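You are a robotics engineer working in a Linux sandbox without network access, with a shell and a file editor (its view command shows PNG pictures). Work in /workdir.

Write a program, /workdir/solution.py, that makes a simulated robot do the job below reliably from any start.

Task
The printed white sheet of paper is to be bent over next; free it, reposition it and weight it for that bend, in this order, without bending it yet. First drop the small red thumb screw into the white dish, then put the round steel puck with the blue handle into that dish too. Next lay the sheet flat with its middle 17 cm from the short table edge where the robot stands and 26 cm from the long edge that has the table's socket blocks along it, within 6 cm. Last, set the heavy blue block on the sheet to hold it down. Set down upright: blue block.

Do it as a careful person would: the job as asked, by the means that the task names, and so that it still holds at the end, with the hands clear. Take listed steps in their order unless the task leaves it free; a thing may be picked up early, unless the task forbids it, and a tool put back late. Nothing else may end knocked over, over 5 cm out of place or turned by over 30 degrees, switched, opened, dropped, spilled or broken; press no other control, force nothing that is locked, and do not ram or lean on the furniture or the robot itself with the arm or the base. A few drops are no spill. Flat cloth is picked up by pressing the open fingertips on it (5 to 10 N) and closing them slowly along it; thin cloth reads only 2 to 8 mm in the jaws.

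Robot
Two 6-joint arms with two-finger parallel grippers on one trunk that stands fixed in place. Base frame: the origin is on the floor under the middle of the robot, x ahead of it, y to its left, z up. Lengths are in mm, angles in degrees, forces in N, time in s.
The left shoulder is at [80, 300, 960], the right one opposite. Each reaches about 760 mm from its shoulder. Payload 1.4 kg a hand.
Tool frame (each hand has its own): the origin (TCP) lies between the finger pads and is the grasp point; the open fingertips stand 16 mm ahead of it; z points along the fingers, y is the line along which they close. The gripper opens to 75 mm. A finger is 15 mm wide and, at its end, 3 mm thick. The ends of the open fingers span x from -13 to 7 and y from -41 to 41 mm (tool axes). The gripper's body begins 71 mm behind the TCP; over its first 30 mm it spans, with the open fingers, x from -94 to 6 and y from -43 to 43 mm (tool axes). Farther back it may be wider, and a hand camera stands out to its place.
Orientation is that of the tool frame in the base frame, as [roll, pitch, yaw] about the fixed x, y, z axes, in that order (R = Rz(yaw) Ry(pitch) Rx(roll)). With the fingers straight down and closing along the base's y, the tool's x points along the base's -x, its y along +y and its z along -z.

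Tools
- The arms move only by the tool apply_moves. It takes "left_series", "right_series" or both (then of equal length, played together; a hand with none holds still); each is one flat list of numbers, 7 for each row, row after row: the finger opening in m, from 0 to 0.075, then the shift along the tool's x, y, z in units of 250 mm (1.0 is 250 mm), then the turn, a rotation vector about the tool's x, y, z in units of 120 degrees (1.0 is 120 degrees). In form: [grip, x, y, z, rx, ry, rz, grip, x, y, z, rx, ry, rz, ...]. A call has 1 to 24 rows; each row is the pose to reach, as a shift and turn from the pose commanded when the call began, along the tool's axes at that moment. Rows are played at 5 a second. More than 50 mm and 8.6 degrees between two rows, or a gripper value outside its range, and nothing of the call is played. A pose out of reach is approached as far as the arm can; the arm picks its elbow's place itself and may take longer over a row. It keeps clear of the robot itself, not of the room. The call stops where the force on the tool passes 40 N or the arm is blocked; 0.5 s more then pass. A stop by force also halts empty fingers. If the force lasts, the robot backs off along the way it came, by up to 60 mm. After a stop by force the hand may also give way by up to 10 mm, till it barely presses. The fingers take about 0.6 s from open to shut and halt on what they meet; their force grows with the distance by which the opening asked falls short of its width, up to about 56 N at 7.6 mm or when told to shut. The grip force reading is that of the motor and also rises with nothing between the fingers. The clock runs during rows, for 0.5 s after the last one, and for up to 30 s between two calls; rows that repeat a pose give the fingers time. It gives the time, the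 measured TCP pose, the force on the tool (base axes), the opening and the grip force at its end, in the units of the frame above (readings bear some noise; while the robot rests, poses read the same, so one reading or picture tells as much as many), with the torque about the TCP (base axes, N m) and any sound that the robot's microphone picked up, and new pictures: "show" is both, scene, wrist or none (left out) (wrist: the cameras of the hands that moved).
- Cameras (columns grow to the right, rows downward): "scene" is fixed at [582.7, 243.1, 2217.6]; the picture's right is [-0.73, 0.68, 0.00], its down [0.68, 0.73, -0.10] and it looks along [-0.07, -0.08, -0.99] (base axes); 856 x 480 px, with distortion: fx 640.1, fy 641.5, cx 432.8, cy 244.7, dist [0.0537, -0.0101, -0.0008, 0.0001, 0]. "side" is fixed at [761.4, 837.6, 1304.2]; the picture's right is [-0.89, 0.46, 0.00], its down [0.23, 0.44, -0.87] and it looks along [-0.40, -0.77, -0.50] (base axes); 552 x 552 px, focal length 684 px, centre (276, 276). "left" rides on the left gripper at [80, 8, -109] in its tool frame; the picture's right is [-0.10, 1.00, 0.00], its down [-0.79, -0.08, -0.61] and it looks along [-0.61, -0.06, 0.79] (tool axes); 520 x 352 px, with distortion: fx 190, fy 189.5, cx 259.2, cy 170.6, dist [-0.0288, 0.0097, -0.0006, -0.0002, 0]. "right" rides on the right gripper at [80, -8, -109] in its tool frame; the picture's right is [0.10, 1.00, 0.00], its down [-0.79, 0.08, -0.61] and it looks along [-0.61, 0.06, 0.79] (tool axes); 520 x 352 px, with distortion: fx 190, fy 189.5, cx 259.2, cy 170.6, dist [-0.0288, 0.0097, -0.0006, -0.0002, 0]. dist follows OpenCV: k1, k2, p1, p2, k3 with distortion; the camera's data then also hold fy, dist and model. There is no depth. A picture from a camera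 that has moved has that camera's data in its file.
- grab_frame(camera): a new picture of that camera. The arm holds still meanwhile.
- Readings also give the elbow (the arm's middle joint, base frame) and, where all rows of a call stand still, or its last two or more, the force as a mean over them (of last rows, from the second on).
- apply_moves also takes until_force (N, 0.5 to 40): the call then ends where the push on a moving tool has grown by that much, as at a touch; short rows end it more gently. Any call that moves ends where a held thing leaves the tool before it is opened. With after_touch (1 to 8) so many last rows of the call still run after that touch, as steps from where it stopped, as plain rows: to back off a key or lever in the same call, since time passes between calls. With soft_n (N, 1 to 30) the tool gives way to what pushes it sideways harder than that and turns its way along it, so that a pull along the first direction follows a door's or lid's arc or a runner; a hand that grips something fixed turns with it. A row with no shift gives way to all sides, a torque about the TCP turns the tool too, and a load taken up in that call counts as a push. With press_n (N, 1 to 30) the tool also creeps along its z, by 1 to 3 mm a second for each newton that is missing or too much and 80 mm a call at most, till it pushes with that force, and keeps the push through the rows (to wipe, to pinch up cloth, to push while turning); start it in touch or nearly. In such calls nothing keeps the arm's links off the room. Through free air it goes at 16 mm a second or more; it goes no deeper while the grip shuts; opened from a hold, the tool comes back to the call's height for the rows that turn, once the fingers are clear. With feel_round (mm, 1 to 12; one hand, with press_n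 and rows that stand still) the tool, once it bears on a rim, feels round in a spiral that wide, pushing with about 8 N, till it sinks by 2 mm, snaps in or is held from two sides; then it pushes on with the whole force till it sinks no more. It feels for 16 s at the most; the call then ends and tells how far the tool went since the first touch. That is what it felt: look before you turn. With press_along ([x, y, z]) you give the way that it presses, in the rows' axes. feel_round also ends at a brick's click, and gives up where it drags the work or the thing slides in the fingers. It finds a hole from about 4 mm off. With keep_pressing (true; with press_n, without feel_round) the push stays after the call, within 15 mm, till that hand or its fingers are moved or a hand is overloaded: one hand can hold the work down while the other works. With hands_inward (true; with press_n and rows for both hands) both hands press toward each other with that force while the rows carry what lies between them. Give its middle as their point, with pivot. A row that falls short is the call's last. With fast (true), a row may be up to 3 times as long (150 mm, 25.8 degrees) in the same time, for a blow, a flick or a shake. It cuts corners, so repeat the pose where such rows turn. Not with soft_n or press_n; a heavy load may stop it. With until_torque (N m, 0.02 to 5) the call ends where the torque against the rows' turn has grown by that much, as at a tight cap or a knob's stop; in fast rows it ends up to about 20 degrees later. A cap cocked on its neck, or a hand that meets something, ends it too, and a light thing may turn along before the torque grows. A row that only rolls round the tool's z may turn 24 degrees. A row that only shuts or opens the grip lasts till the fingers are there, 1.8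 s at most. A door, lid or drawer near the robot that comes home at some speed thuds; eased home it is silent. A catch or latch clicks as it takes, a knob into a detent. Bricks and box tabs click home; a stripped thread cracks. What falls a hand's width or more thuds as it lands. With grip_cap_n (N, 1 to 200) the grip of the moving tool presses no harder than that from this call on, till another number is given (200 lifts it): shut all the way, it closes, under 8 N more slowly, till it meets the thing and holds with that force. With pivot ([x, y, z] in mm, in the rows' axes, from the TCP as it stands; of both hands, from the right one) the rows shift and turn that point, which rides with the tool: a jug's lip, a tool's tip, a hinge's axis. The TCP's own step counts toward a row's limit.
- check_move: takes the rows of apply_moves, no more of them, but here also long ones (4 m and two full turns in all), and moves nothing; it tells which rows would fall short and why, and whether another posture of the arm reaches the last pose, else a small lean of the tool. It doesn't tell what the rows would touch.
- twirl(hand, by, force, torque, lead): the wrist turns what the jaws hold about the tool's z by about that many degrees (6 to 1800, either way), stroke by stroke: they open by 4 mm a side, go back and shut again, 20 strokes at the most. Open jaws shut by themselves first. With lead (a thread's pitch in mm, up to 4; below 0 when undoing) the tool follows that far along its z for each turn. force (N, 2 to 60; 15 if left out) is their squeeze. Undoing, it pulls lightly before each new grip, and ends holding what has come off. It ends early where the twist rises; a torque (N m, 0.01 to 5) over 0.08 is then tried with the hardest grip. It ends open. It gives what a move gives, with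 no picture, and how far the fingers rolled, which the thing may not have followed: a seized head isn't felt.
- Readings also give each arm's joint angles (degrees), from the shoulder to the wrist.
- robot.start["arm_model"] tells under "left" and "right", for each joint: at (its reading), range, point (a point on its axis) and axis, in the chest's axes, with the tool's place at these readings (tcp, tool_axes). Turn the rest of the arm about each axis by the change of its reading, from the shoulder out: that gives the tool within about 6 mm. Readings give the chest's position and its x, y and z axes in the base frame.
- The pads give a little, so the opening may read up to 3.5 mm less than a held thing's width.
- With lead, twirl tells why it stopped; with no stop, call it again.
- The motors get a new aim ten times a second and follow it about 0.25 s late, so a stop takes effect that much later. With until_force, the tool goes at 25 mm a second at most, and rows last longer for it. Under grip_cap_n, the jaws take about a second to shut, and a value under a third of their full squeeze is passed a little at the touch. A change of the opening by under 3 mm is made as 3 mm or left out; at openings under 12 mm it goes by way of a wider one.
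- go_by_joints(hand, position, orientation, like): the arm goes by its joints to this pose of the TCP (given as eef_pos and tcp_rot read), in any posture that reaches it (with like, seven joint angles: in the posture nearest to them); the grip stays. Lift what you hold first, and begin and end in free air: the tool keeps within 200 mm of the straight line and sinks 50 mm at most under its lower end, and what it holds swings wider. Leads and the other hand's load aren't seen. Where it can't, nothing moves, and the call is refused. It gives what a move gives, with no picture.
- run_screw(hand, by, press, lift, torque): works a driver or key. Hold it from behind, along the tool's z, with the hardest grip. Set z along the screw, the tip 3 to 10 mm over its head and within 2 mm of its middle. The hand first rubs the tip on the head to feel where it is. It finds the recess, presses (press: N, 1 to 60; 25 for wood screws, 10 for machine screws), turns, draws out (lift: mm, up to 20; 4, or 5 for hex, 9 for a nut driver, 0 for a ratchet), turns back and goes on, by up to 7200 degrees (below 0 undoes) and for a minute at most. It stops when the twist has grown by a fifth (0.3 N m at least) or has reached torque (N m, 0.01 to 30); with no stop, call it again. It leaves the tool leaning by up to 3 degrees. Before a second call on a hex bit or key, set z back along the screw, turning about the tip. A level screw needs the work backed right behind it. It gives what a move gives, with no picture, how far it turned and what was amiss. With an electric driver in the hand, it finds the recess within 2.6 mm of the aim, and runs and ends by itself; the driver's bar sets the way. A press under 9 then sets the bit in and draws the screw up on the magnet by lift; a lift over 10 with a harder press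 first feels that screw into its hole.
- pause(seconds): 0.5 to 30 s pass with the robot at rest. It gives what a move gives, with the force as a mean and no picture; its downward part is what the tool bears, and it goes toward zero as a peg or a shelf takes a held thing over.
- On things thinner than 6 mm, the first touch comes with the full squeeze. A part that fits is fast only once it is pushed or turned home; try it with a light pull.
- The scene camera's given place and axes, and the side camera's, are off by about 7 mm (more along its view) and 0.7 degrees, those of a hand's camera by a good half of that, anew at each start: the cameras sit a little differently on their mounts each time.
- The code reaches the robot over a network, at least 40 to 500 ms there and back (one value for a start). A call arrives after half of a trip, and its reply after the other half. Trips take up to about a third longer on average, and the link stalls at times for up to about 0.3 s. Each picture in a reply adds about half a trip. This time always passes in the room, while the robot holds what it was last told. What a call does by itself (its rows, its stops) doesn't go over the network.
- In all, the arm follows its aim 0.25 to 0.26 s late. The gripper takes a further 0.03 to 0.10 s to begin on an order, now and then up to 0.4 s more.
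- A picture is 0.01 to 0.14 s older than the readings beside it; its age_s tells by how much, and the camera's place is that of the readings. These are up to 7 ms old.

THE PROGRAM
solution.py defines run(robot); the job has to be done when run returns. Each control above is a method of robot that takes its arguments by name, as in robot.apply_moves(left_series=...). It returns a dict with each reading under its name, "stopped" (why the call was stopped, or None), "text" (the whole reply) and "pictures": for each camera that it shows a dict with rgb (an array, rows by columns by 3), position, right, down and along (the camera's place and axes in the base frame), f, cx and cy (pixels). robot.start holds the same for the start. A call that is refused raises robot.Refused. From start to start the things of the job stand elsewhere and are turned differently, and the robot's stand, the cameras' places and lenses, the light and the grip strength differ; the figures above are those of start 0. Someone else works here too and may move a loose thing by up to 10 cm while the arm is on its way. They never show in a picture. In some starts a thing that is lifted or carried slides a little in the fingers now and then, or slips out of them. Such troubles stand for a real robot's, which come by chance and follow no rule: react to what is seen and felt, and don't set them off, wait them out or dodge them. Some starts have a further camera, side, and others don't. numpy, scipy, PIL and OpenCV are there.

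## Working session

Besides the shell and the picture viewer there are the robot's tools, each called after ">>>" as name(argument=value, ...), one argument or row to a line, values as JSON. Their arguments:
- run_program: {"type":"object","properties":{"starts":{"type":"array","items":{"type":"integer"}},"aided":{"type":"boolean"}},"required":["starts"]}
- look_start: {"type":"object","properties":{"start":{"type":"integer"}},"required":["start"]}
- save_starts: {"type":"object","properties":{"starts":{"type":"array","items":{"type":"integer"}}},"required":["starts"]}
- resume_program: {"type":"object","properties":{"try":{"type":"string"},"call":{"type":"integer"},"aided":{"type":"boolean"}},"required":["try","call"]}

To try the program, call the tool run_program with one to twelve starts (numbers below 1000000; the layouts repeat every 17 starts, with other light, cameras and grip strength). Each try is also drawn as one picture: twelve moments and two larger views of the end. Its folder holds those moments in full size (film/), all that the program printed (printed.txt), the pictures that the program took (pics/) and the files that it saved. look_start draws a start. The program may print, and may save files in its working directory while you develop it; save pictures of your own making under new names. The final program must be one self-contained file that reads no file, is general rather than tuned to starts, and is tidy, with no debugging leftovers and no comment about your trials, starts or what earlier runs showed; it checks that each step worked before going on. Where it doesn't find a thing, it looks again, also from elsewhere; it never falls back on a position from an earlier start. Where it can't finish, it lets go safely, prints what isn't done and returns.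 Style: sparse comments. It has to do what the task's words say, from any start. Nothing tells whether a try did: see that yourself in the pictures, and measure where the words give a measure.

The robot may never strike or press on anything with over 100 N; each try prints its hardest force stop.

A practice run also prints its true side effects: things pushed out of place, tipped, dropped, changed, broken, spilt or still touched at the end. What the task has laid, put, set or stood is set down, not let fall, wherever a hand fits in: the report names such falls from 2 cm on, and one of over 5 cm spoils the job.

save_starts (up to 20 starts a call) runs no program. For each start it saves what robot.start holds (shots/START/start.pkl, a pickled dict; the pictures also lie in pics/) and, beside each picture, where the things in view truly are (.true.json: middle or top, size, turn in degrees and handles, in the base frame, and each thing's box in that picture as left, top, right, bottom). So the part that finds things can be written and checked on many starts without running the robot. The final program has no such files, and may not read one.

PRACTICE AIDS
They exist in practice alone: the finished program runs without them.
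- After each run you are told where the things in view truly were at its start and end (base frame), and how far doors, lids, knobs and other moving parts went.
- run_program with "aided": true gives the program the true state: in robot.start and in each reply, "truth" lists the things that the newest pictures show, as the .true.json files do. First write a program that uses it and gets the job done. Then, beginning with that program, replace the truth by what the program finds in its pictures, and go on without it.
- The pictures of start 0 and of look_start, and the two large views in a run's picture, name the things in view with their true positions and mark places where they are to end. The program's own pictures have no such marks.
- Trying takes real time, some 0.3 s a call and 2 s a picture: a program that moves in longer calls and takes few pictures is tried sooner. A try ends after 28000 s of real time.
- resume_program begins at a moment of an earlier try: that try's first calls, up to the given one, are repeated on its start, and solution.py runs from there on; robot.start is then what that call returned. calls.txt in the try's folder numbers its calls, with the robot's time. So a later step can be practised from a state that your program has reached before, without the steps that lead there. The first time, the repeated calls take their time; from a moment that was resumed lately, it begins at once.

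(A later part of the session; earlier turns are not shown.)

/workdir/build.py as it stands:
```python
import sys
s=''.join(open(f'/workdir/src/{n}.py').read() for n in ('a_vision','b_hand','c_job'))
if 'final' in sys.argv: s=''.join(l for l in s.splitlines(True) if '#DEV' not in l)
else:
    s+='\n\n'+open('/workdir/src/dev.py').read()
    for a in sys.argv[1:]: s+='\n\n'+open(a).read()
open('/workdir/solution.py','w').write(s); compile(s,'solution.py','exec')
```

```bash
cd /workdir && cat src/a_vision.py
```

```text
"""Clear a sheet of paper, slide it to its place and weight it with a block.

The table's grid of holes serves as a ruler: every camera is located against it,
which removes the errors of the camera mounts and of the arms' own readings.
Lengths are in mm and angles in degrees, in the base frame unless said otherwise.
"""
import re
from contextlib import suppress
from dataclasses import dataclass
from functools import partial
from itertools import product

import cv2
import numpy as np
from numpy.linalg import norm
from scipy import ndimage
from scipy.optimize import least_squares
from scipy.spatial.transform import Rotation

TABLE_Z = 800.0
PITCH = 25.0
WORK_DEPTH = 400.0
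GOAL_FROM_CORNER = np.array([170.0, 260.0])
SHEET_HALF = np.array([105.0, 148.5])
DISH_RADIUS, DISH_HEIGHT, DISH_FLOOR = 46.5, 52.0, 4.0
UP = np.array([0.0, 0.0, 1.0])


def turn(vector):
    return Rotation.from_rotvec(vector, degrees=True).as_matrix()


def turn_vector(matrix):
    return Rotation.from_matrix(matrix).as_rotvec(degrees=True)


def bearing(vector):
    return np.degrees(np.arctan2(vector[1], vector[0]))


def wrap(value, period):
    return (value + period / 2) % period - period / 2


def whole_holes(vector):
    return np.r_[np.round(vector[:2] / PITCH) * PITCH, 0]


def circle(count):
    angles = np.linspace(0, 2 * np.pi, count, endpoint=False)
    return np.c_[np.cos(angles), np.sin(angles)]


def cylinder(radius, low, high):
    return np.array([[*(radius * xy), z] for xy in circle(20) for z in (low, high)])


def bevelled_box(half, bevel):
    corners = np.array(list(product((-1, 1), repeat=3)))
    return np.vstack([corners * (np.array(half) - bevel * (1 - face)) for face in np.eye(3)])


@dataclass
class Kind:
    body: np.ndarray    # the coloured part, about its own middle
    rests: list         # ways to lie on the table, upright first: (lean, height of that middle)
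    radius: float
    height: float
    round: bool = True

    def points(self, pos, yaw, upright):
        return self.body @ (turn(UP * yaw) @ turn([0, self.rests[not upright][0], 0])).T + pos


KINDS = {
    "screw": Kind(cylinder(11, -4.5, 4.5), [(0, 5.5), (97, 11.5)], 12, 28),
    "puck": Kind(cylinder(10, -19.5, 19.5), [(0, 30.5), (106, 15.5)], 22, 52),
    "block": Kind(bevelled_box([25, 29, 22], 2), [(0, 22)], 37, 55, round=False),
}
BLOCK_DISC = cylinder(20, 22, 33)


@dataclass
class Thing:
    pos: np.ndarray
    yaw: float = 0.0
    upright: bool = True
    misfit: float = 0.0
    in_dish: bool = False
    tipped: bool = False


# ---------------------------------------------------------------- cameras

class View:
    """A picture with its lens and the pose of its camera."""

    def __init__(self, picture):
        self.rgb = picture["rgb"][..., :3].astype(np.float32)
        self.grey = np.log(self.rgb.mean(2) + 15)
        self.white = np.full(3, 145.0)
        self.pos = np.array(picture["position"], float)
        axes = np.array([picture["right"], picture["down"], picture["along"]], float).T
        self.axes = turn(turn_vector(axes))
        self.focal = np.array([picture["f"], picture.get("fy", picture["f"])], float)
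        self.centre = np.array([picture["cx"], picture["cy"]], float)
        self.dist = np.array(picture.get("dist", np.zeros(5)), float)
        self.holes = np.zeros((0, 3))

    def shift(self, step):
        self.pos, self.holes = self.pos + step, self.holes + step

    def lens(self, local):
        depth = np.maximum(local[..., 2], 1.0)
        x, y = np.clip(local[..., 0] / depth, -9, 9), np.clip(local[..., 1] / depth, -9, 9)
        k1, k2, p1, p2, k3 = self.dist
        r2 = np.minimum(x * x + y * y, 3.5)
        gain = 1 + r2 * (k1 + r2 * (k2 + r2 * k3))
        u = x * gain + 2 * p1 * x * y + p2 * (r2 + 2 * x * x)
        v = y * gain + p1 * (r2 + 2 * y * y) + 2 * p2 * x * y
        return np.stack([u, v], -1) * self.focal + self.centre

    def project(self, points):
        return self.lens((np.asarray(points, float) - self.pos) @ self.axes)

    def rays(self, pixels):
        matrix = np.eye(3)
        matrix[:2, :2], matrix[:2, 2] = np.diag(self.focal), self.centre
        flat = cv2.undistortPoints(np.array(pixels, float).reshape(-1, 1, 2), matrix, self.dist)[:, 0]
        return np.c_[flat, np.ones(len(flat))] @ self.axes.T

    def on_level(self, pixels, height=0.0):
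        rays = self.rays(pixels)
        return self.pos + rays * (TABLE_Z + height - self.pos[2]) / np.minimum(rays[:, 2:], -1e-3)

    def shows(self, points, border=1):
        pixels = self.project(points)
        return np.all((pixels >= border) & (pixels < np.array(self.grey.shape[::-1]) - 1 - border), -1)

    def sample(self, image, points):
        pixels = self.project(points).astype(np.float32)
        return cv2.remap(image, pixels[..., 0], pixels[..., 1], cv2.INTER_LINEAR,
                         borderMode=cv2.BORDER_REPLICATE)


def level_grid(low, high, step, height=0.0):
    x, y = np.meshgrid(np.arange(low[0], high[0], step), np.arange(low[1], high[1], step), indexing="ij")
    return np.stack([x, y, np.full(x.shape, TABLE_Z + height)], -1)


def dark_dots(view):
    """Pixels of small round dark spots, the clearest first."""
    response = 0
    for sigma in (1.2, 2.0):
        smooth = cv2.GaussianBlur(view.grey, (0, 0), sigma)
        uu, vv, uv = (cv2.Sobel(smooth, -1, *order) / 4 for order in ((2, 0), (0, 2), (1, 1)))
        response = response + sigma ** 2 / 2 * ((uu + vv) / 2 - 1.15 * np.hypot((uu - vv) / 2, uv))
    peaks = (response == ndimage.maximum_filter(response, 5)) & (response > 0.018)
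    peaks &= cv2.GaussianBlur(view.grey, (0, 0), 4) > np.log(75)
    v, u = np.array(np.nonzero(peaks[2:-2, 2:-2])) + 2
    top = response[v, u]

    def offset(before, after):
        return 0.5 * (before - after) / np.minimum(before - 2 * top + after, -1e-9)

    pixels = np.c_[u + offset(response[v, u - 1], response[v, u + 1]),
                   v + offset(response[v - 1, u], response[v + 1, u])]
    return pixels[np.argsort(-top)]


def grid_guesses(rays, height, doubt):
    """Camera poses (turn, place over a hole) that put most of the rays on a square grid."""
    scales, yaws = np.linspace(-0.012, 0.012, 17) * doubt, np.radians(np.linspace(-doubt, doubt, 21))
    warps = np.exp(scales[:, None] + 1j * yaws).ravel()
    weights = np.linspace(1, 0.4, len(rays), dtype=np.float32)
    guesses = []
    for tilt in product(np.linspace(-doubt, doubt, 13), repeat=2):
        tipped = rays @ turn([*tilt, 0]).T
        spots = (tipped[:, 0] + 1j * tipped[:, 1]) * height / np.maximum(-tipped[:, 2], 1e-3)
        phase = (warps[:, None] * spots * (2 * np.pi / PITCH)).astype(np.complex64)
        waves = np.array([np.cos(p) @ weights + 1j * (np.sin(p) @ weights) for p in (phase.real, phase.imag)])
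        scores = np.abs(waves).prod(0)
        k = scores.argmax()
        rotation = turn_vector(turn(UP * np.angle(warps[k], deg=True)) @ turn([*tilt, 0]))
        place = -np.angle(waves[:, k]) * PITCH / (2 * np.pi)
        guesses.append((scores[k], np.r_[rotation, place, height * abs(warps[k])]))
    return [pose for _, pose in sorted(guesses, key=lambda guess: -guess[0])[:4]]


def fit_to_grid(view, grid_origin, doubt, reach):
    """Correct the view's pose by the table's holes; False if too few are seen."""
    pixels = dark_dots(view)
    if len(pixels) < 24:
        return False
    spots = view.on_level(pixels)
    near = (norm(spots - view.pos, axis=1) < reach) & np.all(np.abs(spots[:, :2] - [610, 0]) < [280, 600], 1)
    if near.sum() < 24:
        return False
    pixels = pixels[near]
    rays = view.rays(pixels)
    best_pose, best_holes = None, []
    for pose in grid_guesses(rays[:70], view.pos[2] - TABLE_Z, doubt):
        for tolerance, count in ((5, 70), (4, None), (3, None), (2.5, None)):
            turned = rays[:count] @ turn(pose[:3]).T
            spots = pose[3:5] + turned[:, :2] * pose[5] / np.maximum(-turned[:, 2:], 1e-3)
            hit = norm(wrap(spots, PITCH), axis=1) < tolerance
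            if hit.sum() < 10:
                break
            holes = np.c_[np.round(spots[hit] / PITCH) * PITCH, np.zeros(hit.sum())]
            seen = pixels[:count][hit]
            fit = least_squares(lambda p: (view.lens((holes - p[3:]) @ turn(p[:3]) @ view.axes) - seen).ravel(),
                                pose, loss="cauchy", f_scale=0.4, max_nfev=30)
            pose = fit.x
        else:
            holes = holes[norm(fit.fun.reshape(-1, 2), axis=1) < 0.7]
            if len(holes) > len(best_holes):
                best_pose, best_holes = pose, holes
    view.dev = (len(best_holes), len(pixels))  #DEV
    if len(best_holes) < 20 + 0.04 * len(pixels) or np.abs(best_pose[:3]).max() > 1.3 * doubt:
        return False
    shift = wrap(best_pose[3:5] + grid_origin - view.pos[:2], PITCH)
    view.pos = np.r_[view.pos[:2] + shift, TABLE_Z + best_pose[5]]
    view.axes = turn(best_pose[:3]) @ view.axes
    view.holes = best_holes + view.pos - best_pose[3:]
    view.white = np.median(view.sample(view.rgb, view.holes[None] + [PITCH / 2, PITCH / 4, 0])[0], 0)
    return True


def fit_to_anchor(view, anchor):
    """Correct the view's pose by the print and holes that it shares with a well placed view; False if too few."""
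    rows, columns = view.grey.shape
    for levels in (3, 1):
        ground = view.on_level(np.mgrid[:columns, :rows].T).reshape(rows, columns, 3)
        usable = anchor.shows(ground, 8) & (norm(ground - view.pos, axis=2) < 280)
        expected, actual = (np.clip(128 + 150 * (grey - cv2.GaussianBlur(grey, (0, 0), 15)), 0, 255).astype(np.uint8)
                            for grey in (anchor.sample(anchor.grey, ground), view.grey))
        marks = cv2.goodFeaturesToTrack(expected, 200, 0.02, 7, mask=usable.astype(np.uint8), blockSize=5)
        if marks is None or len(marks) < 30:
            return False
        seen = cv2.calcOpticalFlowPyrLK(expected, actual, marks, None, winSize=(21, 21), maxLevel=levels)[0][:, 0]
        points = view.on_level(marks) - view.pos
        pose = np.zeros(6)
        for scale in (3, 0.5):
            fit = least_squares(lambda p: (view.lens((points - p[3:]) @ turn(p[:3]) @ view.axes) - seen).ravel(),
                                pose, loss="cauchy", f_scale=scale, max_nfev=30)
            pose = fit.x
        view.pos, view.axes = view.pos + pose[3:], turn(pose[:3]) @ view.axes
    agree = norm(fit.fun.reshape(-1, 2), axis=1) < 0.8
    view.dev = (int(agree.sum()), len(agree))  #DEV
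    return agree.sum() > max(25, 0.4 * len(agree))


FINGER_TIP = np.array([5.7, 39.5, 14.0])
FINGER_OUTLINE = np.array([[-20, 0], [-14, -1.2], [-8, -1.8], [-1, -1.7], [0, -0.9], [0, 0.8],
                           [-2, 2.7], [-8, 7.9], [-20, 17.9]])


def fit_mount(view, image, place, axes):
    """The camera's place in the tool frame, from the open fingertips in the image, and how well they matched."""
    step, corner = 0.25, np.array([-16.75, -8.5])
    shape = np.ones((88, 112), np.float32)
    cv2.fillPoly(shape, [np.round((FINGER_OUTLINE - corner)[:, ::-1] / step).astype(np.int32)], 0)
    shape = cv2.GaussianBlur(shape, (0, 0), 2.5)
    plane = level_grid([-28, 17], [28, 73], step, FINGER_TIP[2] - TABLE_Z)
    lines, through, scores = 0, 0, []
    for mirror in ([1, 1, 1], [1, -1, 1]):
        patch = view.sample(image, (plane * mirror - place) @ axes @ view.axes.T + view.pos)
        _, score, _, (column, row) = cv2.minMaxLoc(cv2.matchTemplate(patch, shape, cv2.TM_CCOEFF_NORMED))
        ray = (plane[row, column] - [*corner, 0]) * mirror - place
        across = np.eye(3) - np.outer(ray, ray) / (ray @ ray)
        lines, through = lines + across, through + across @ (FINGER_TIP * mirror)
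        scores.append(score)
    return np.linalg.solve(lines, through), min(scores)


# ---------------------------------------------------------------- finding things

def find_table_edge(view, axis, sign):
    """The x or y at which the top ends: beyond its last holes, a plain margin meets the warmer floor."""
    places = sign * view.holes[:, axis]
    lines, counts = np.unique(np.round(places, 1), return_counts=True)
    if not np.any(counts >= 3):
        return None
    last = lines[counts >= 3].max()
    steps = np.arange(12.0, 72.0)
    points = view.holes[np.abs(places - last) < 1, None] + sign * np.eye(3)[axis] * steps[:, None]
    points = points[view.shows(points).all(1)]
    if len(points) < 2:
        return None
    profile = np.median(np.log(view.sample(view.rgb, points) + 15), 0)
    warmth, grey = profile[:, 0] - profile[:, 2], profile.mean(1)
    change = ndimage.gaussian_filter1d(warmth[8:] - warmth[:-8], 1.5)
    at = change.argmax()
    if change[at] < 0.1 or at < 16 or np.ptp(grey[:at - 2]) > 0.2:
        return None
    return sign * (last + steps[at + 4])


def colour_margin(view, name):
    """Positive where the picture has the colour of the named thing."""
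    r, g, b = np.moveaxis(cv2.GaussianBlur(view.rgb, (0, 0), 0.7) / view.white.astype(np.float32), 2, 0)
    if name == "screw":
        return np.minimum(r - 2 * g + b, r - g) - np.clip(0.33 * r, 0.1, 0.2)
    if name == "puck":
        return np.minimum(b - 1.15 * r, b - g) - np.clip(0.31 * b, 0.07, 0.16)
    return np.minimum.reduce([b - 1.15 * r - 0.035, 0.3 * (0.85 - g), 0.2 - (b - g)])


def coloured_patches(view, name):
    """Outlines, in pixels, of the patches of the thing's colour, the largest first."""
    margin = cv2.resize(colour_margin(view, name), None, fx=3, fy=3, interpolation=cv2.INTER_LINEAR)
    mask = cv2.morphologyEx((margin > 0).astype(np.uint8), cv2.MORPH_OPEN, np.ones((3, 3), np.uint8))
    contours = cv2.findContours(mask, cv2.RETR_EXTERNAL, cv2.CHAIN_APPROX_SIMPLE)[0]
    outlines = [(contour[:, 0].astype(np.float32) - 1) / 3 for contour in contours]
    return sorted((o for o in outlines if cv2.contourArea(o) > 3), key=cv2.contourArea, reverse=True)


def fit_outline(view, outline, name, upright):
    """Lay the body on the table so that its picture has the given outline."""
    kind, sides = KINDS[name], circle(32).T
    extents = (outline @ sides).max(0)
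    start = view.on_level((outline.min(0) + outline.max(0)) / 2, kind.rests[not upright][1])[0]
    pixel_size = (start - view.pos) @ view.axes[:, 2] / view.focal[0]
    upward = (view.project(start + UP) - view.project(start)) @ sides * pixel_size
    # Seen at a slant, the block's disc hides its far corners and the puck's steel mirrors its handle.
    unsure = upward > 0.3 if name == "block" else (upward < -0.5) & (name == "puck" and upright)
    weights = np.where(unsure, 0.15, 1)

    def misfit(p):
        drawn = view.project(kind.points([p[0], p[1], start[2]], p[2], upright))
        return np.r_[((drawn @ sides).max(0) + p[3] - extents) * weights, np.full(8, p[3])] * pixel_size

    yaws = range(0, 360, 60) if not upright else [0] if kind.round else range(0, 180, 30)
    fit = min((least_squares(misfit, [*start[:2], yaw, 0], loss="soft_l1", max_nfev=25) for yaw in yaws),
              key=lambda f: f.cost)
    return Thing(np.r_[fit.x[:2], start[2]], fit.x[2], upright, np.abs(fit.fun).mean())


def find_coloured(view, name, low, high, known=None):
    """The best match for the screw, the puck or the block within the bounds; in doubt it stands as known."""
    kind, found = KINDS[name], []
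    patches = coloured_patches(view, name)
    while patches and cv2.contourArea(patches[0]) > 14:
        parts = [patches.pop(0)]
        spot = view.on_level((parts[0].min(0) + parts[0].max(0)) / 2, kind.rests[0][1])[0]
        if np.any(spot[:2] < low) or np.any(spot[:2] > high):
            continue
        drawn = cv2.convexHull(view.project(kind.body + spot).astype(np.float32))
        others = []
        for patch in patches:
            belongs = cv2.minEnclosingCircle(np.vstack(parts + [patch]))[1] < cv2.minEnclosingCircle(drawn)[1]
            (parts if belongs else others).append(patch)
        patches = others
        if 0.15 < sum(map(cv2.contourArea, parts)) / max(cv2.contourArea(drawn), 1) < 3:
            found += [fit_outline(view, np.vstack(parts), name, not lean) for lean, _ in kind.rests]
    view.found = found  #DEV
    found = [thing for thing in found if thing.misfit < 1.5 + 0.08 * kind.radius]
    factor, handicap = (1.2, 0.3) if known is None else (1.15 if known.upright else 0.67, 0)
    return min(found, key=lambda t: t.misfit if t.upright else factor * t.misfit + handicap, default=None)


def fill_hull(image, pixels, value):
    cv2.fillConvexPoly(image, cv2.convexHull(np.round(pixels).astype(np.int32)), value)


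def direction_to(view, name, thing, visible=1.0, slack=20):
    """The direction in which the thing's expected silhouette is best filled by its colour."""
    if not view.shows(thing.pos):
        return None
    drawn = view.project(KINDS[name].points(thing.pos, thing.yaw, thing.upright))
    corner = np.floor(drawn.min(0))
    size = np.ceil(drawn.max(0) - corner).astype(int) + 1
    silhouette = np.zeros(size[::-1], np.float32)
    fill_hull(silhouette, drawn - corner, 1)
    if name == "block":
        fill_hull(silhouette, view.project(BLOCK_DISC + thing.pos) - corner, 0)
    mask = ndimage.binary_fill_holes(colour_margin(view, name) > 0).astype(np.float32)
    window = cv2.warpAffine(mask, np.c_[np.eye(2), slack - corner], tuple(size + 2 * slack))
    filled = cv2.matchTemplate(window, silhouette, cv2.TM_CCORR) / silhouette.sum()
    view.dev = filled.max()  #DEV
    if filled.max() < 0.4 * max(2 * visible - 1, 0) ** 2:
        return None
    shift = np.argwhere(filled > filled.max() - 0.02).mean(0)[::-1] - slack
    ray = view.rays(view.project(thing.pos) + shift)[0]
    return ray / norm(ray)


def disc_on_top(view, block):
    spots = np.c_[circle(12) * 9, np.full(12, BLOCK_DISC[:, 2].max())] + block.pos
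    return np.mean(view.sample(colour_margin(view, "block"), spots[None]) > 0) < 0.6


def find_in_dish(view, name, dish):
    """The screw or the puck, where its colour shows through the dish's opening."""
    for outline in coloured_patches(view, name):
        middle = (outline.min(0) + outline.max(0)) / 2
        if cv2.contourArea(outline) > 8 and norm(view.on_level(middle, DISH_HEIGHT)[0] - dish.pos) < DISH_RADIUS:
            return Thing(view.on_level(middle, DISH_FLOOR + KINDS[name].rests[0][1])[0], in_dish=True)
    return None


def find_dish(view, low, high, known=None):
    """The ring of the rim's size, at the rim's height, along which far more edges run than along any other."""
    step, border = 2.0, 29
    points = level_grid(np.array(low) - border * step, np.array(high) + border * step, step, DISH_HEIGHT - 1)
    slope = np.array(np.gradient(cv2.GaussianBlur(view.sample(view.grey, points), (0, 0), 0.7)))
    strength = view.shows(points) * norm(slope, axis=0) / np.hypot(norm(slope, axis=0), 0.015)
    offsets = np.mgrid[-border:border + 1, -border:border + 1] * step
    ring = np.exp(-0.5 * ((norm(offsets, axis=0) - DISH_RADIUS - 1) / 2) ** 2)
    uphill, inward = np.arctan2(*slope), np.arctan2(*-offsets)
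    score = sum(cv2.filter2D(strength * wave(order * uphill), -1, ring * wave(order * inward))
                for order, wave in product((1, 2, 4, 6, 8), (np.cos, np.sin))) / (5 * ring.sum())

    score, points = score[border:-border, border:-border], points[border:-border, border:-border]
    if known:
        score *= np.interp(norm(points - known.pos, axis=2), [14, 24], [1.8, 1])
    distance = norm(points - points[np.unravel_index(score.argmax(), score.shape)], axis=2)
    view.dev = (score.max(), score[distance > 25].max(initial=0))  #DEV
    if score.max() < max(0.27, 1.4 * score[distance > 25].max(initial=0)):
        return None
    weights = np.maximum(score - 0.8 * score.max(), 0) * (distance < 8)
    return Thing(np.tensordot(weights, points, 2) / weights.sum())


def find_sheet(view, low, high):
    """The rectangle of the sheet's size that hides the holes and is brighter than its surround."""
    step = 3.0
    middle = np.r_[(np.array(low) + high) / 2, TABLE_Z]
    half = norm(np.array(high) - low) / 2 + SHEET_HALF[1]
    square = level_grid([-half] * 2, [half] * 2, step, -TABLE_Z)
    bare = np.zeros_like(view.grey)
    for cell in view.project(view.holes[:, None] + np.c_[circle(8) * PITCH / 2, np.zeros(8)]):
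        fill_hull(bare, cell, 1)
    best_score, best = 0, None
    for yaw in np.arange(-90, 90, 2.0):
        points = square @ turn(UP * yaw).T + middle
        grey = view.sample(view.grey, points)
        shown = view.shows(points)
        sides = []
        for axis in (0, 1):
            band = ndimage.uniform_filter1d(grey, 9, 1 - axis)
            rise = sum(np.roll(band, -k, axis) - np.roll(band, k, axis) for k in (1, 2)) / 2
            rise = np.tanh(rise / 0.3) * shown
            rise = ndimage.uniform_filter1d(rise, int(SHEET_HALF[1 - axis] / step) * 2 - 1, 1 - axis)
            reach = round(SHEET_HALF[axis] / step)
            sides += [np.roll(rise, reach, axis), -np.roll(rise, -reach, axis)]
        score = np.sqrt(np.maximum(sides, 0)).mean(0)
        score *= np.all((points[..., :2] > low) & (points[..., :2] < high), -1)
        score -= ndimage.uniform_filter(view.sample(bare, points), (2 * SHEET_HALF / step).astype(int) - 6)
        at = np.unravel_index(score.argmax(), score.shape)
        if score[at] > best_score:
            best_score, best = score[at], Thing(points[at], yaw)
    view.dev = best_score  #DEV
    return best if best_score > 0.62 else None
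```

```bash
cd /workdir && cat src/inject2.py; sed -n 25,50p runs/020_start55/log.txt | cut -c1-200; echo ....; sed -n 25,48p runs/020_start56/log.txt | cut -c1-200
```

```text
# practice only: tip the screw and the puck over, and misplace the sheet once
_put, _place = Job.put_in_dish, Job.place_sheet
INJ = set()
def put(self, name):
    if name in INJ: return _put(self, name)
    INJ.add(name)
    rng = np.random.default_rng(int(abs(self.robot.start['left_eef_pos'][0]) * 10) + len(name))
    g = self.easiest_grasp(name); hand = g.hand
    self.pick(name, g)
    spot = self.things['sheet'].pos + [rng.uniform(-70, 40), rng.uniform(-110, 110), 0]
    for _ in range(200):
        if clearance(spot[None], self.obstacles(name))[0] > 27 and norm((spot - hand.base)[:2]) < 520: break
        spot = self.things['sheet'].pos + [rng.uniform(-70, 40), rng.uniform(-110, 110), 0]
    self.carry(hand, spot + 40 * UP)
    R = turn(UP * rng.uniform(-15, 15)) @ turn(ahead(hand.heading) * rng.choice([-65, 65]))
    with suppress(Trouble): hand.move((at_height(hand.pos, 66), R @ hand.axes))
    hand.set_grip(40); hand.load = None
    hand.shift(UP * 70)
    dlog('INJECTED', name)
def place(self):
    if 'sheet' in INJ: return _place(self)
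    INJ.add('sheet')
    rng = np.random.default_rng(int(abs(self.robot.start['left_eef_pos'][1]) * 10))
    keep = GOAL_FROM_CORNER.copy()
    GOAL_FROM_CORNER[:] = self.things['sheet'].pos[:2] - self.corner + 95 * ahead(rng.uniform(0, 360))[:2] * [0.7, 1]
    self.off_sheets_way = lambda p: 100
    try: _place(self)
    finally: GOAL_FROM_CORNER[:] = keep; del self.off_sheets_way; self.slides = 0
    dlog('INJECTED sheet')
Job.put_in_dish = put
_adv = Job.advance
Job.advance = lambda self: (lambda s: s if self.done < 2 else None)(_adv(self))
   p5 steer (46, 57) [-3.5 -0.4 1.1] [0.1 -0.4 0.4] fill 0.79 vis 1.00
   rise 50 miss [3.5 7. 4.9] plan -40 26 0
12 l t22 dp [3.8 6. -5.9] pos [449.9 -23.4 877.1] lag [0.5 -1.1 5.1] 0.6 tilt 26.0 Fz 0.3 g 45.9 el 65
   p6 steer (59, 62) [0.4 0.6 -0.3] [0. 0. 0.] fill 0.79 vis 1.00
   rise 50 miss [-2.7 -1. -1.1] plan -40 26 0
14 l t24 dp [11.6 -11. -25.8] pos [459.9 -31.8 849.8] lag [-1.7 1.1 4.1] 0.3 tilt 25.4 Fz -0.2 g 45.9 el 62
   p7 steer (63, 85) [1.6 -0.3 -2.1] [0.4 -0.4 0.7] fill 0.77 vis 1.00
   rise 22 miss [-2. -1. -2.] plan -40 26 0
16 l t25 dp [5.9 -6.2 -12.4] pos [468.2 -38.2 833.7] lag [-1.2 1.5 1.6] 0.7 tilt 25.5 Fz 0.5 g 45.9 el 60
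   p8 steer (74, 102) [-0.2 0.7 -0.7] [0.2 -0.5 0.7] fill 0.79 vis 1.00
   rise 7 miss [-1.1 -0.8 -2.1] plan -40 26 0
18 l t27 dp [2.2 -2.9 -4.7] pos [471.6 -42.6 833.3] lag [0. -0.3 5.3] 0.5 tilt 26.9 Fz -0.1 g 45.9 el 60
   rise 0 miss [3.7 0.6 3.] plan -40 26 0
19 l t30 dp [0. 0. 0.] pos [472.8 -43.8 832.7] lag [1.2 -1.2 -0.8] 0.8 tilt 27.3 Fz 1.1 g 4.6 el 60
20 l t31 dp [4.7 -3.9 9.] pos [476.1 -46.2 837.4] lag [-0.1 0.2 -5.5] 0.4 tilt 28.2 Fz -1.0 g 4.6 el 60
21 l t33 dp [-3.3 2.4 23.3] pos [471. -42.9 849.8] lag [-2. 1.2 -15.7] 1.0 tilt 26.4 Fz -1.7 g 4.6 el 57
22 l t34 dp [1.8 -0.9 10.9] pos [473.7 -43.8 860.2] lag [-1. 1.1 -16.4] 1.5 tilt 26.8 Fz -2.5 g 4.6 el 55
   CARRY screw 0 [27 28 28 29 51 72 94]
23 l t37 dp [9.9 85.7 66.5] pos [485.6 41.6 927.7] lag [-0.5 -2.1 -15.7] 1.1 tilt 27.8 Fz -3.8 g 4.6 el 63
24 l t40 dp [0. 0. -61.7] pos [481.2 50.1 879.3] lag [-1.1 -0.9 2.7] 6.3 tilt 56.2 Fz 0.2 g 4.6 el 20 ['left hand out of reach, approached as far as the arm can: row 12 (row 12: joint 4 at its end (1 
25 l t42 dp [0. 0. 0.] pos [481.1 50. 879.1] lag [-1.2 -1. 2.6] 6.1 tilt 56.3 Fz 0.8 g 39.6 el 19
26 l t43 dp [0. 0. 70.] pos [475.9 50.7 887.6] lag [-6.2 -0.3 -35.4] 5.8 tilt 56.2 Fz -0.8 g 39.6 el 22 ['left hand out of reach, approached as far as the arm can: row 3 (row 3: joint 4 at its end (1 
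27 l t44 dp [-24. 14.4 0.] pos [453.4 61.5 890.] lag [-4.6 -4. -32.8] 5.8 tilt 56.3 Fz 0.3 g 39.6 el 49
TROUBLE the left arm came to the end of its reach
28 l t49 dp [-174.7 498.9 50.] pos [273.3 580.7 946.5] lag [-2.5 -1.9 0.4] 1.4 tilt 18.5 Fz -2.2 g 39.6 el 96
29 SCENE p9 447
....
10 l t21 dp [261.7 -446.8 -16.3] pos [541. 112.4 930.6] lag [2.1 2.4 3.5] 0.5 tilt 30.8 Fz -0.9 g 74.9 el 66
11 look p5 (67, 204) OK err [-2. -2.3 4.6 -0.4 -1.8 1.3] innov [-0.7 1. 0.1 0.7 0.1 0.5] m 94
   screw [595.6 93.2 805.5] mis 0.2 err [-0.4 -0.8] z [800. 828.] tilt 0
   rise 92 miss [5.9 1. 7.8] plan -21 30 2
12 l t24 dp [21.9 -7.3 -51.8] pos [561.1 105. 877.5] lag [0.7 1.4 2.] 0.3 tilt 29.8 Fz 0.5 g 45.9 el 64
   p6 steer (95, 100) [-0.8 -1.1 -0.8] [0. -0. -0.] fill 0.85 vis 1.00
   rise 50 miss [-1.9 2.8 -1.6] plan -21 30 2
14 l t26 dp [16.9 -3.6 -25.6] pos [576.3 99.3 851.9] lag [-0.4 0.5 2.8] 0.5 tilt 29.6 Fz 1.6 g 45.9 el 59
   p7 steer (110, 119) [0.2 -0.4 -0.4] [0.4 0.3 0.4] fill 0.87 vis 1.00
   rise 22 miss [0.5 1.2 0.7] plan -21 30 2
16 l t28 dp [8.4 -2. -15.9] pos [585.2 96.7 836.6] lag [-0.6 0. 3.3] 0.5 tilt 30.0 Fz -0.2 g 45.9 el 57
   p8 steer (107, 124) [-1.5 -0.2 -0.8] [0.1 -0.1 0.2] fill 0.82 vis 1.00
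   rise 7 miss [-1. 1.3 0.5] plan -21 30 2
18 l t30 dp [5.3 -0.7 -7.] pos [591. 95.2 828.8] lag [1.4 -0.5 3.] 0.5 tilt 30.1 Fz -0.4 g 45.9 el 54
   rise 0 miss [1.7 -0.2 -1.2] plan -21 30 2
19 l t33 dp [0. 0. 0.] pos [592.9 94.9 829.4] lag [1.9 -0.3 0.5] 0.4 tilt 30.6 Fz 1.2 g 4.6 el 54
20 l t35 dp [7.1 -2.7 11.3] pos [596.3 93.8 830.8] lag [-1.8 1.3 -9.5] 0.9 tilt 31.5 Fz -0.8 g 4.6 el 54
21 l t36 dp [-3.4 1.1 26.6] pos [593.9 94.3 852.3] lag [-0.7 0.7 -14.4] 0.8 tilt 30.7 Fz -1.1 g 4.6 el 50
   CARRY screw 0 [23 28 28 28 28 28 28 40]
22 l t38 dp [33.2 -85.9 17.1] pos [611.7 61.2 881.8] lag [4. 3. 9.5] 1.7 tilt 33.0 Fz 2.6 g 4.6 el 17 ['left hand out of reach, approached as far as the arm can: row 3 (row 3: the arm is stretched; sh
23 l t39 dp [-25.7 11.1 0.] pos [578. 75.2 852.1] lag [-4.4 6.1 -19.6] 1.8 tilt 29.6 Fz -1.3 g 4.6 el 52
TROUBLE the left arm came to the end of its reach
   CARRY screw 0 [23 28 28]
24 l t41 dp [14.9 19.3 5.3] pos [595.2 92.1 875.9] lag [-2. 3.3 -1.6] 0.3 tilt 32.7 Fz 0.5 g 4.6 el 51
```

```bash
cd /workdir && python3 build.py && grep -c INJ solution.py; cat src/dev.py
```

```text
0
import pickle, copy
np.set_printoptions(precision=1, suppress=True, linewidth=250)
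NM = dict(screw='thumb screw', puck='polishing puck', block='riser block', dish='porcelain dish', sheet='data sheet')
DEV = dict(truth={}, n=0, log=open('log.txt', 'w'), views=[], pics=0)
def dlog(*a):
    import re
    s = ' '.join(map(str, a)); lead = len(s) - len(s.lstrip())
    print(' ' * min(lead, 3) + re.sub(r' +', ' ', s.strip()).replace('[ ', '[').replace(' ]', ']'), file=DEV['log'], flush=True)
def dev_frame(r):
    DEV['n'] += 1; DEV['pics'] += 1
    t = r.get('truth') or []
    if isinstance(t, dict): t = t.get('things', [])
    for x in t: DEV['truth'][x['name']] = x
def dev_move(h, dp, r):
    DEV['n'] += 1
    extra = {k: v for k, v in r.items() if not k.startswith(('left', 'right', 'chest', 'text', 'time', 'pictures', 'truth', 'stopped'))}
    text = [l for l in r['text'].splitlines() if not l.startswith(('left_', 'right_', 'chest', 'time')) and 'joints allow' not in l]
    dlog(DEV['n'], h.side[0], 't%.0f' % r['time_s'], 'dp', dp, 'pos', h.pos, 'lag', h.read_pos - h.aim_pos, '%.1f' % norm(turn_vector(h.aim_axes @ h.read_axes.T)), 'tilt %.1f' % np.degrees(np.arccos(-h.axes[2, 2])), 'Fz', r[h.side + '_wrist_force'][2], 'g', h.gap, 'el %.0f' % h.angles[3], r['stopped'] or '', extra or '', text or '')
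def dev_view(h, v):
    v.prior = (v.pos.copy(), v.axes.copy()); v.dev = None
def dev_look(h, v, before=None):
    DEV['views'].append(dict(n=DEV['n'], pic=DEV['pics'], side=h.side if h else 'scene', prior=getattr(v, 'prior', None), pos=v.pos.copy(), axes=v.axes.copy(), white=v.white, holes=v.holes, truth=copy.deepcopy(DEV['truth']), tcp=h and (h.pos, h.axes), read=h and (h.read_pos, h.read_axes), load=h and h.load and h.load.name, jac=h and h.jacobian, error=h and h.error, gap=h and h.gap))
    pickle.dump(DEV['views'], open('views.pkl', 'wb'))
    if h and before is None: pass
    elif h: dlog(DEV['n'], 'look p%d' % DEV['pics'], v.dev, 'OK' if len(v.holes) else 'no', 'err', h.error, 'innov', h.error - before, 'm', int(h.mount_match * 100))
    else: dlog(DEV['n'], 'SCENE p%d' % DEV['pics'], len(v.holes))
def dev_thing(name, t, tag=''):
    T = DEV['truth'].get(NM[name])
    if DEV['views']: DEV['views'][-1].setdefault('asked', []).append(name)
    if t is None: return dlog('     ', tag, name, 'NONE', T and T['centre'])
    dlog('     ', tag, name, t.pos, 'yaw %.0f' % t.yaw if name in ('sheet', 'block') or not t.upright else '', 'TIPPED' if t.tipped else 'IN' if t.in_dish else '' if t.upright else 'LYING', 'mis %.1f' % t.misfit if t.misfit else '', *(('err', t.pos[:2] - T['centre'][:2], 'z', np.array(T.get('foot_top_z', 0)), 'tilt', T.get('tilt'), T.get('yaw') if name == 'block' else '') if T else ()))
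def dev_true(name, t):
    T = DEV['truth'].get(NM[name])
    return 'MOVED to %s' % T['centre'] if T and norm(t.pos[:2] - T['centre'][:2]) > 12 else ''
_run = run
def run(robot):
    if 'left' not in robot.start.get('pictures', {}) or 'right' not in robot.start['pictures']:
        for side, y in (('left', 300), ('right', -300)):
            robot.apply_moves(**{side + '_series': [0.075, 0, 0, 0, 0, 0, 0]})
            robot.go_by_joints(hand=side, position=[395, y, 900], orientation=[180, 0, 180])
        robot.start.update(robot.pause(seconds=1))
        pics = {}
        for side in ('left', 'right'):
            r = robot.grab_frame(camera=side); pics.update(r['pictures']); dev_frame(r)
        robot.start['pictures'] = pics
    _run(robot)
```

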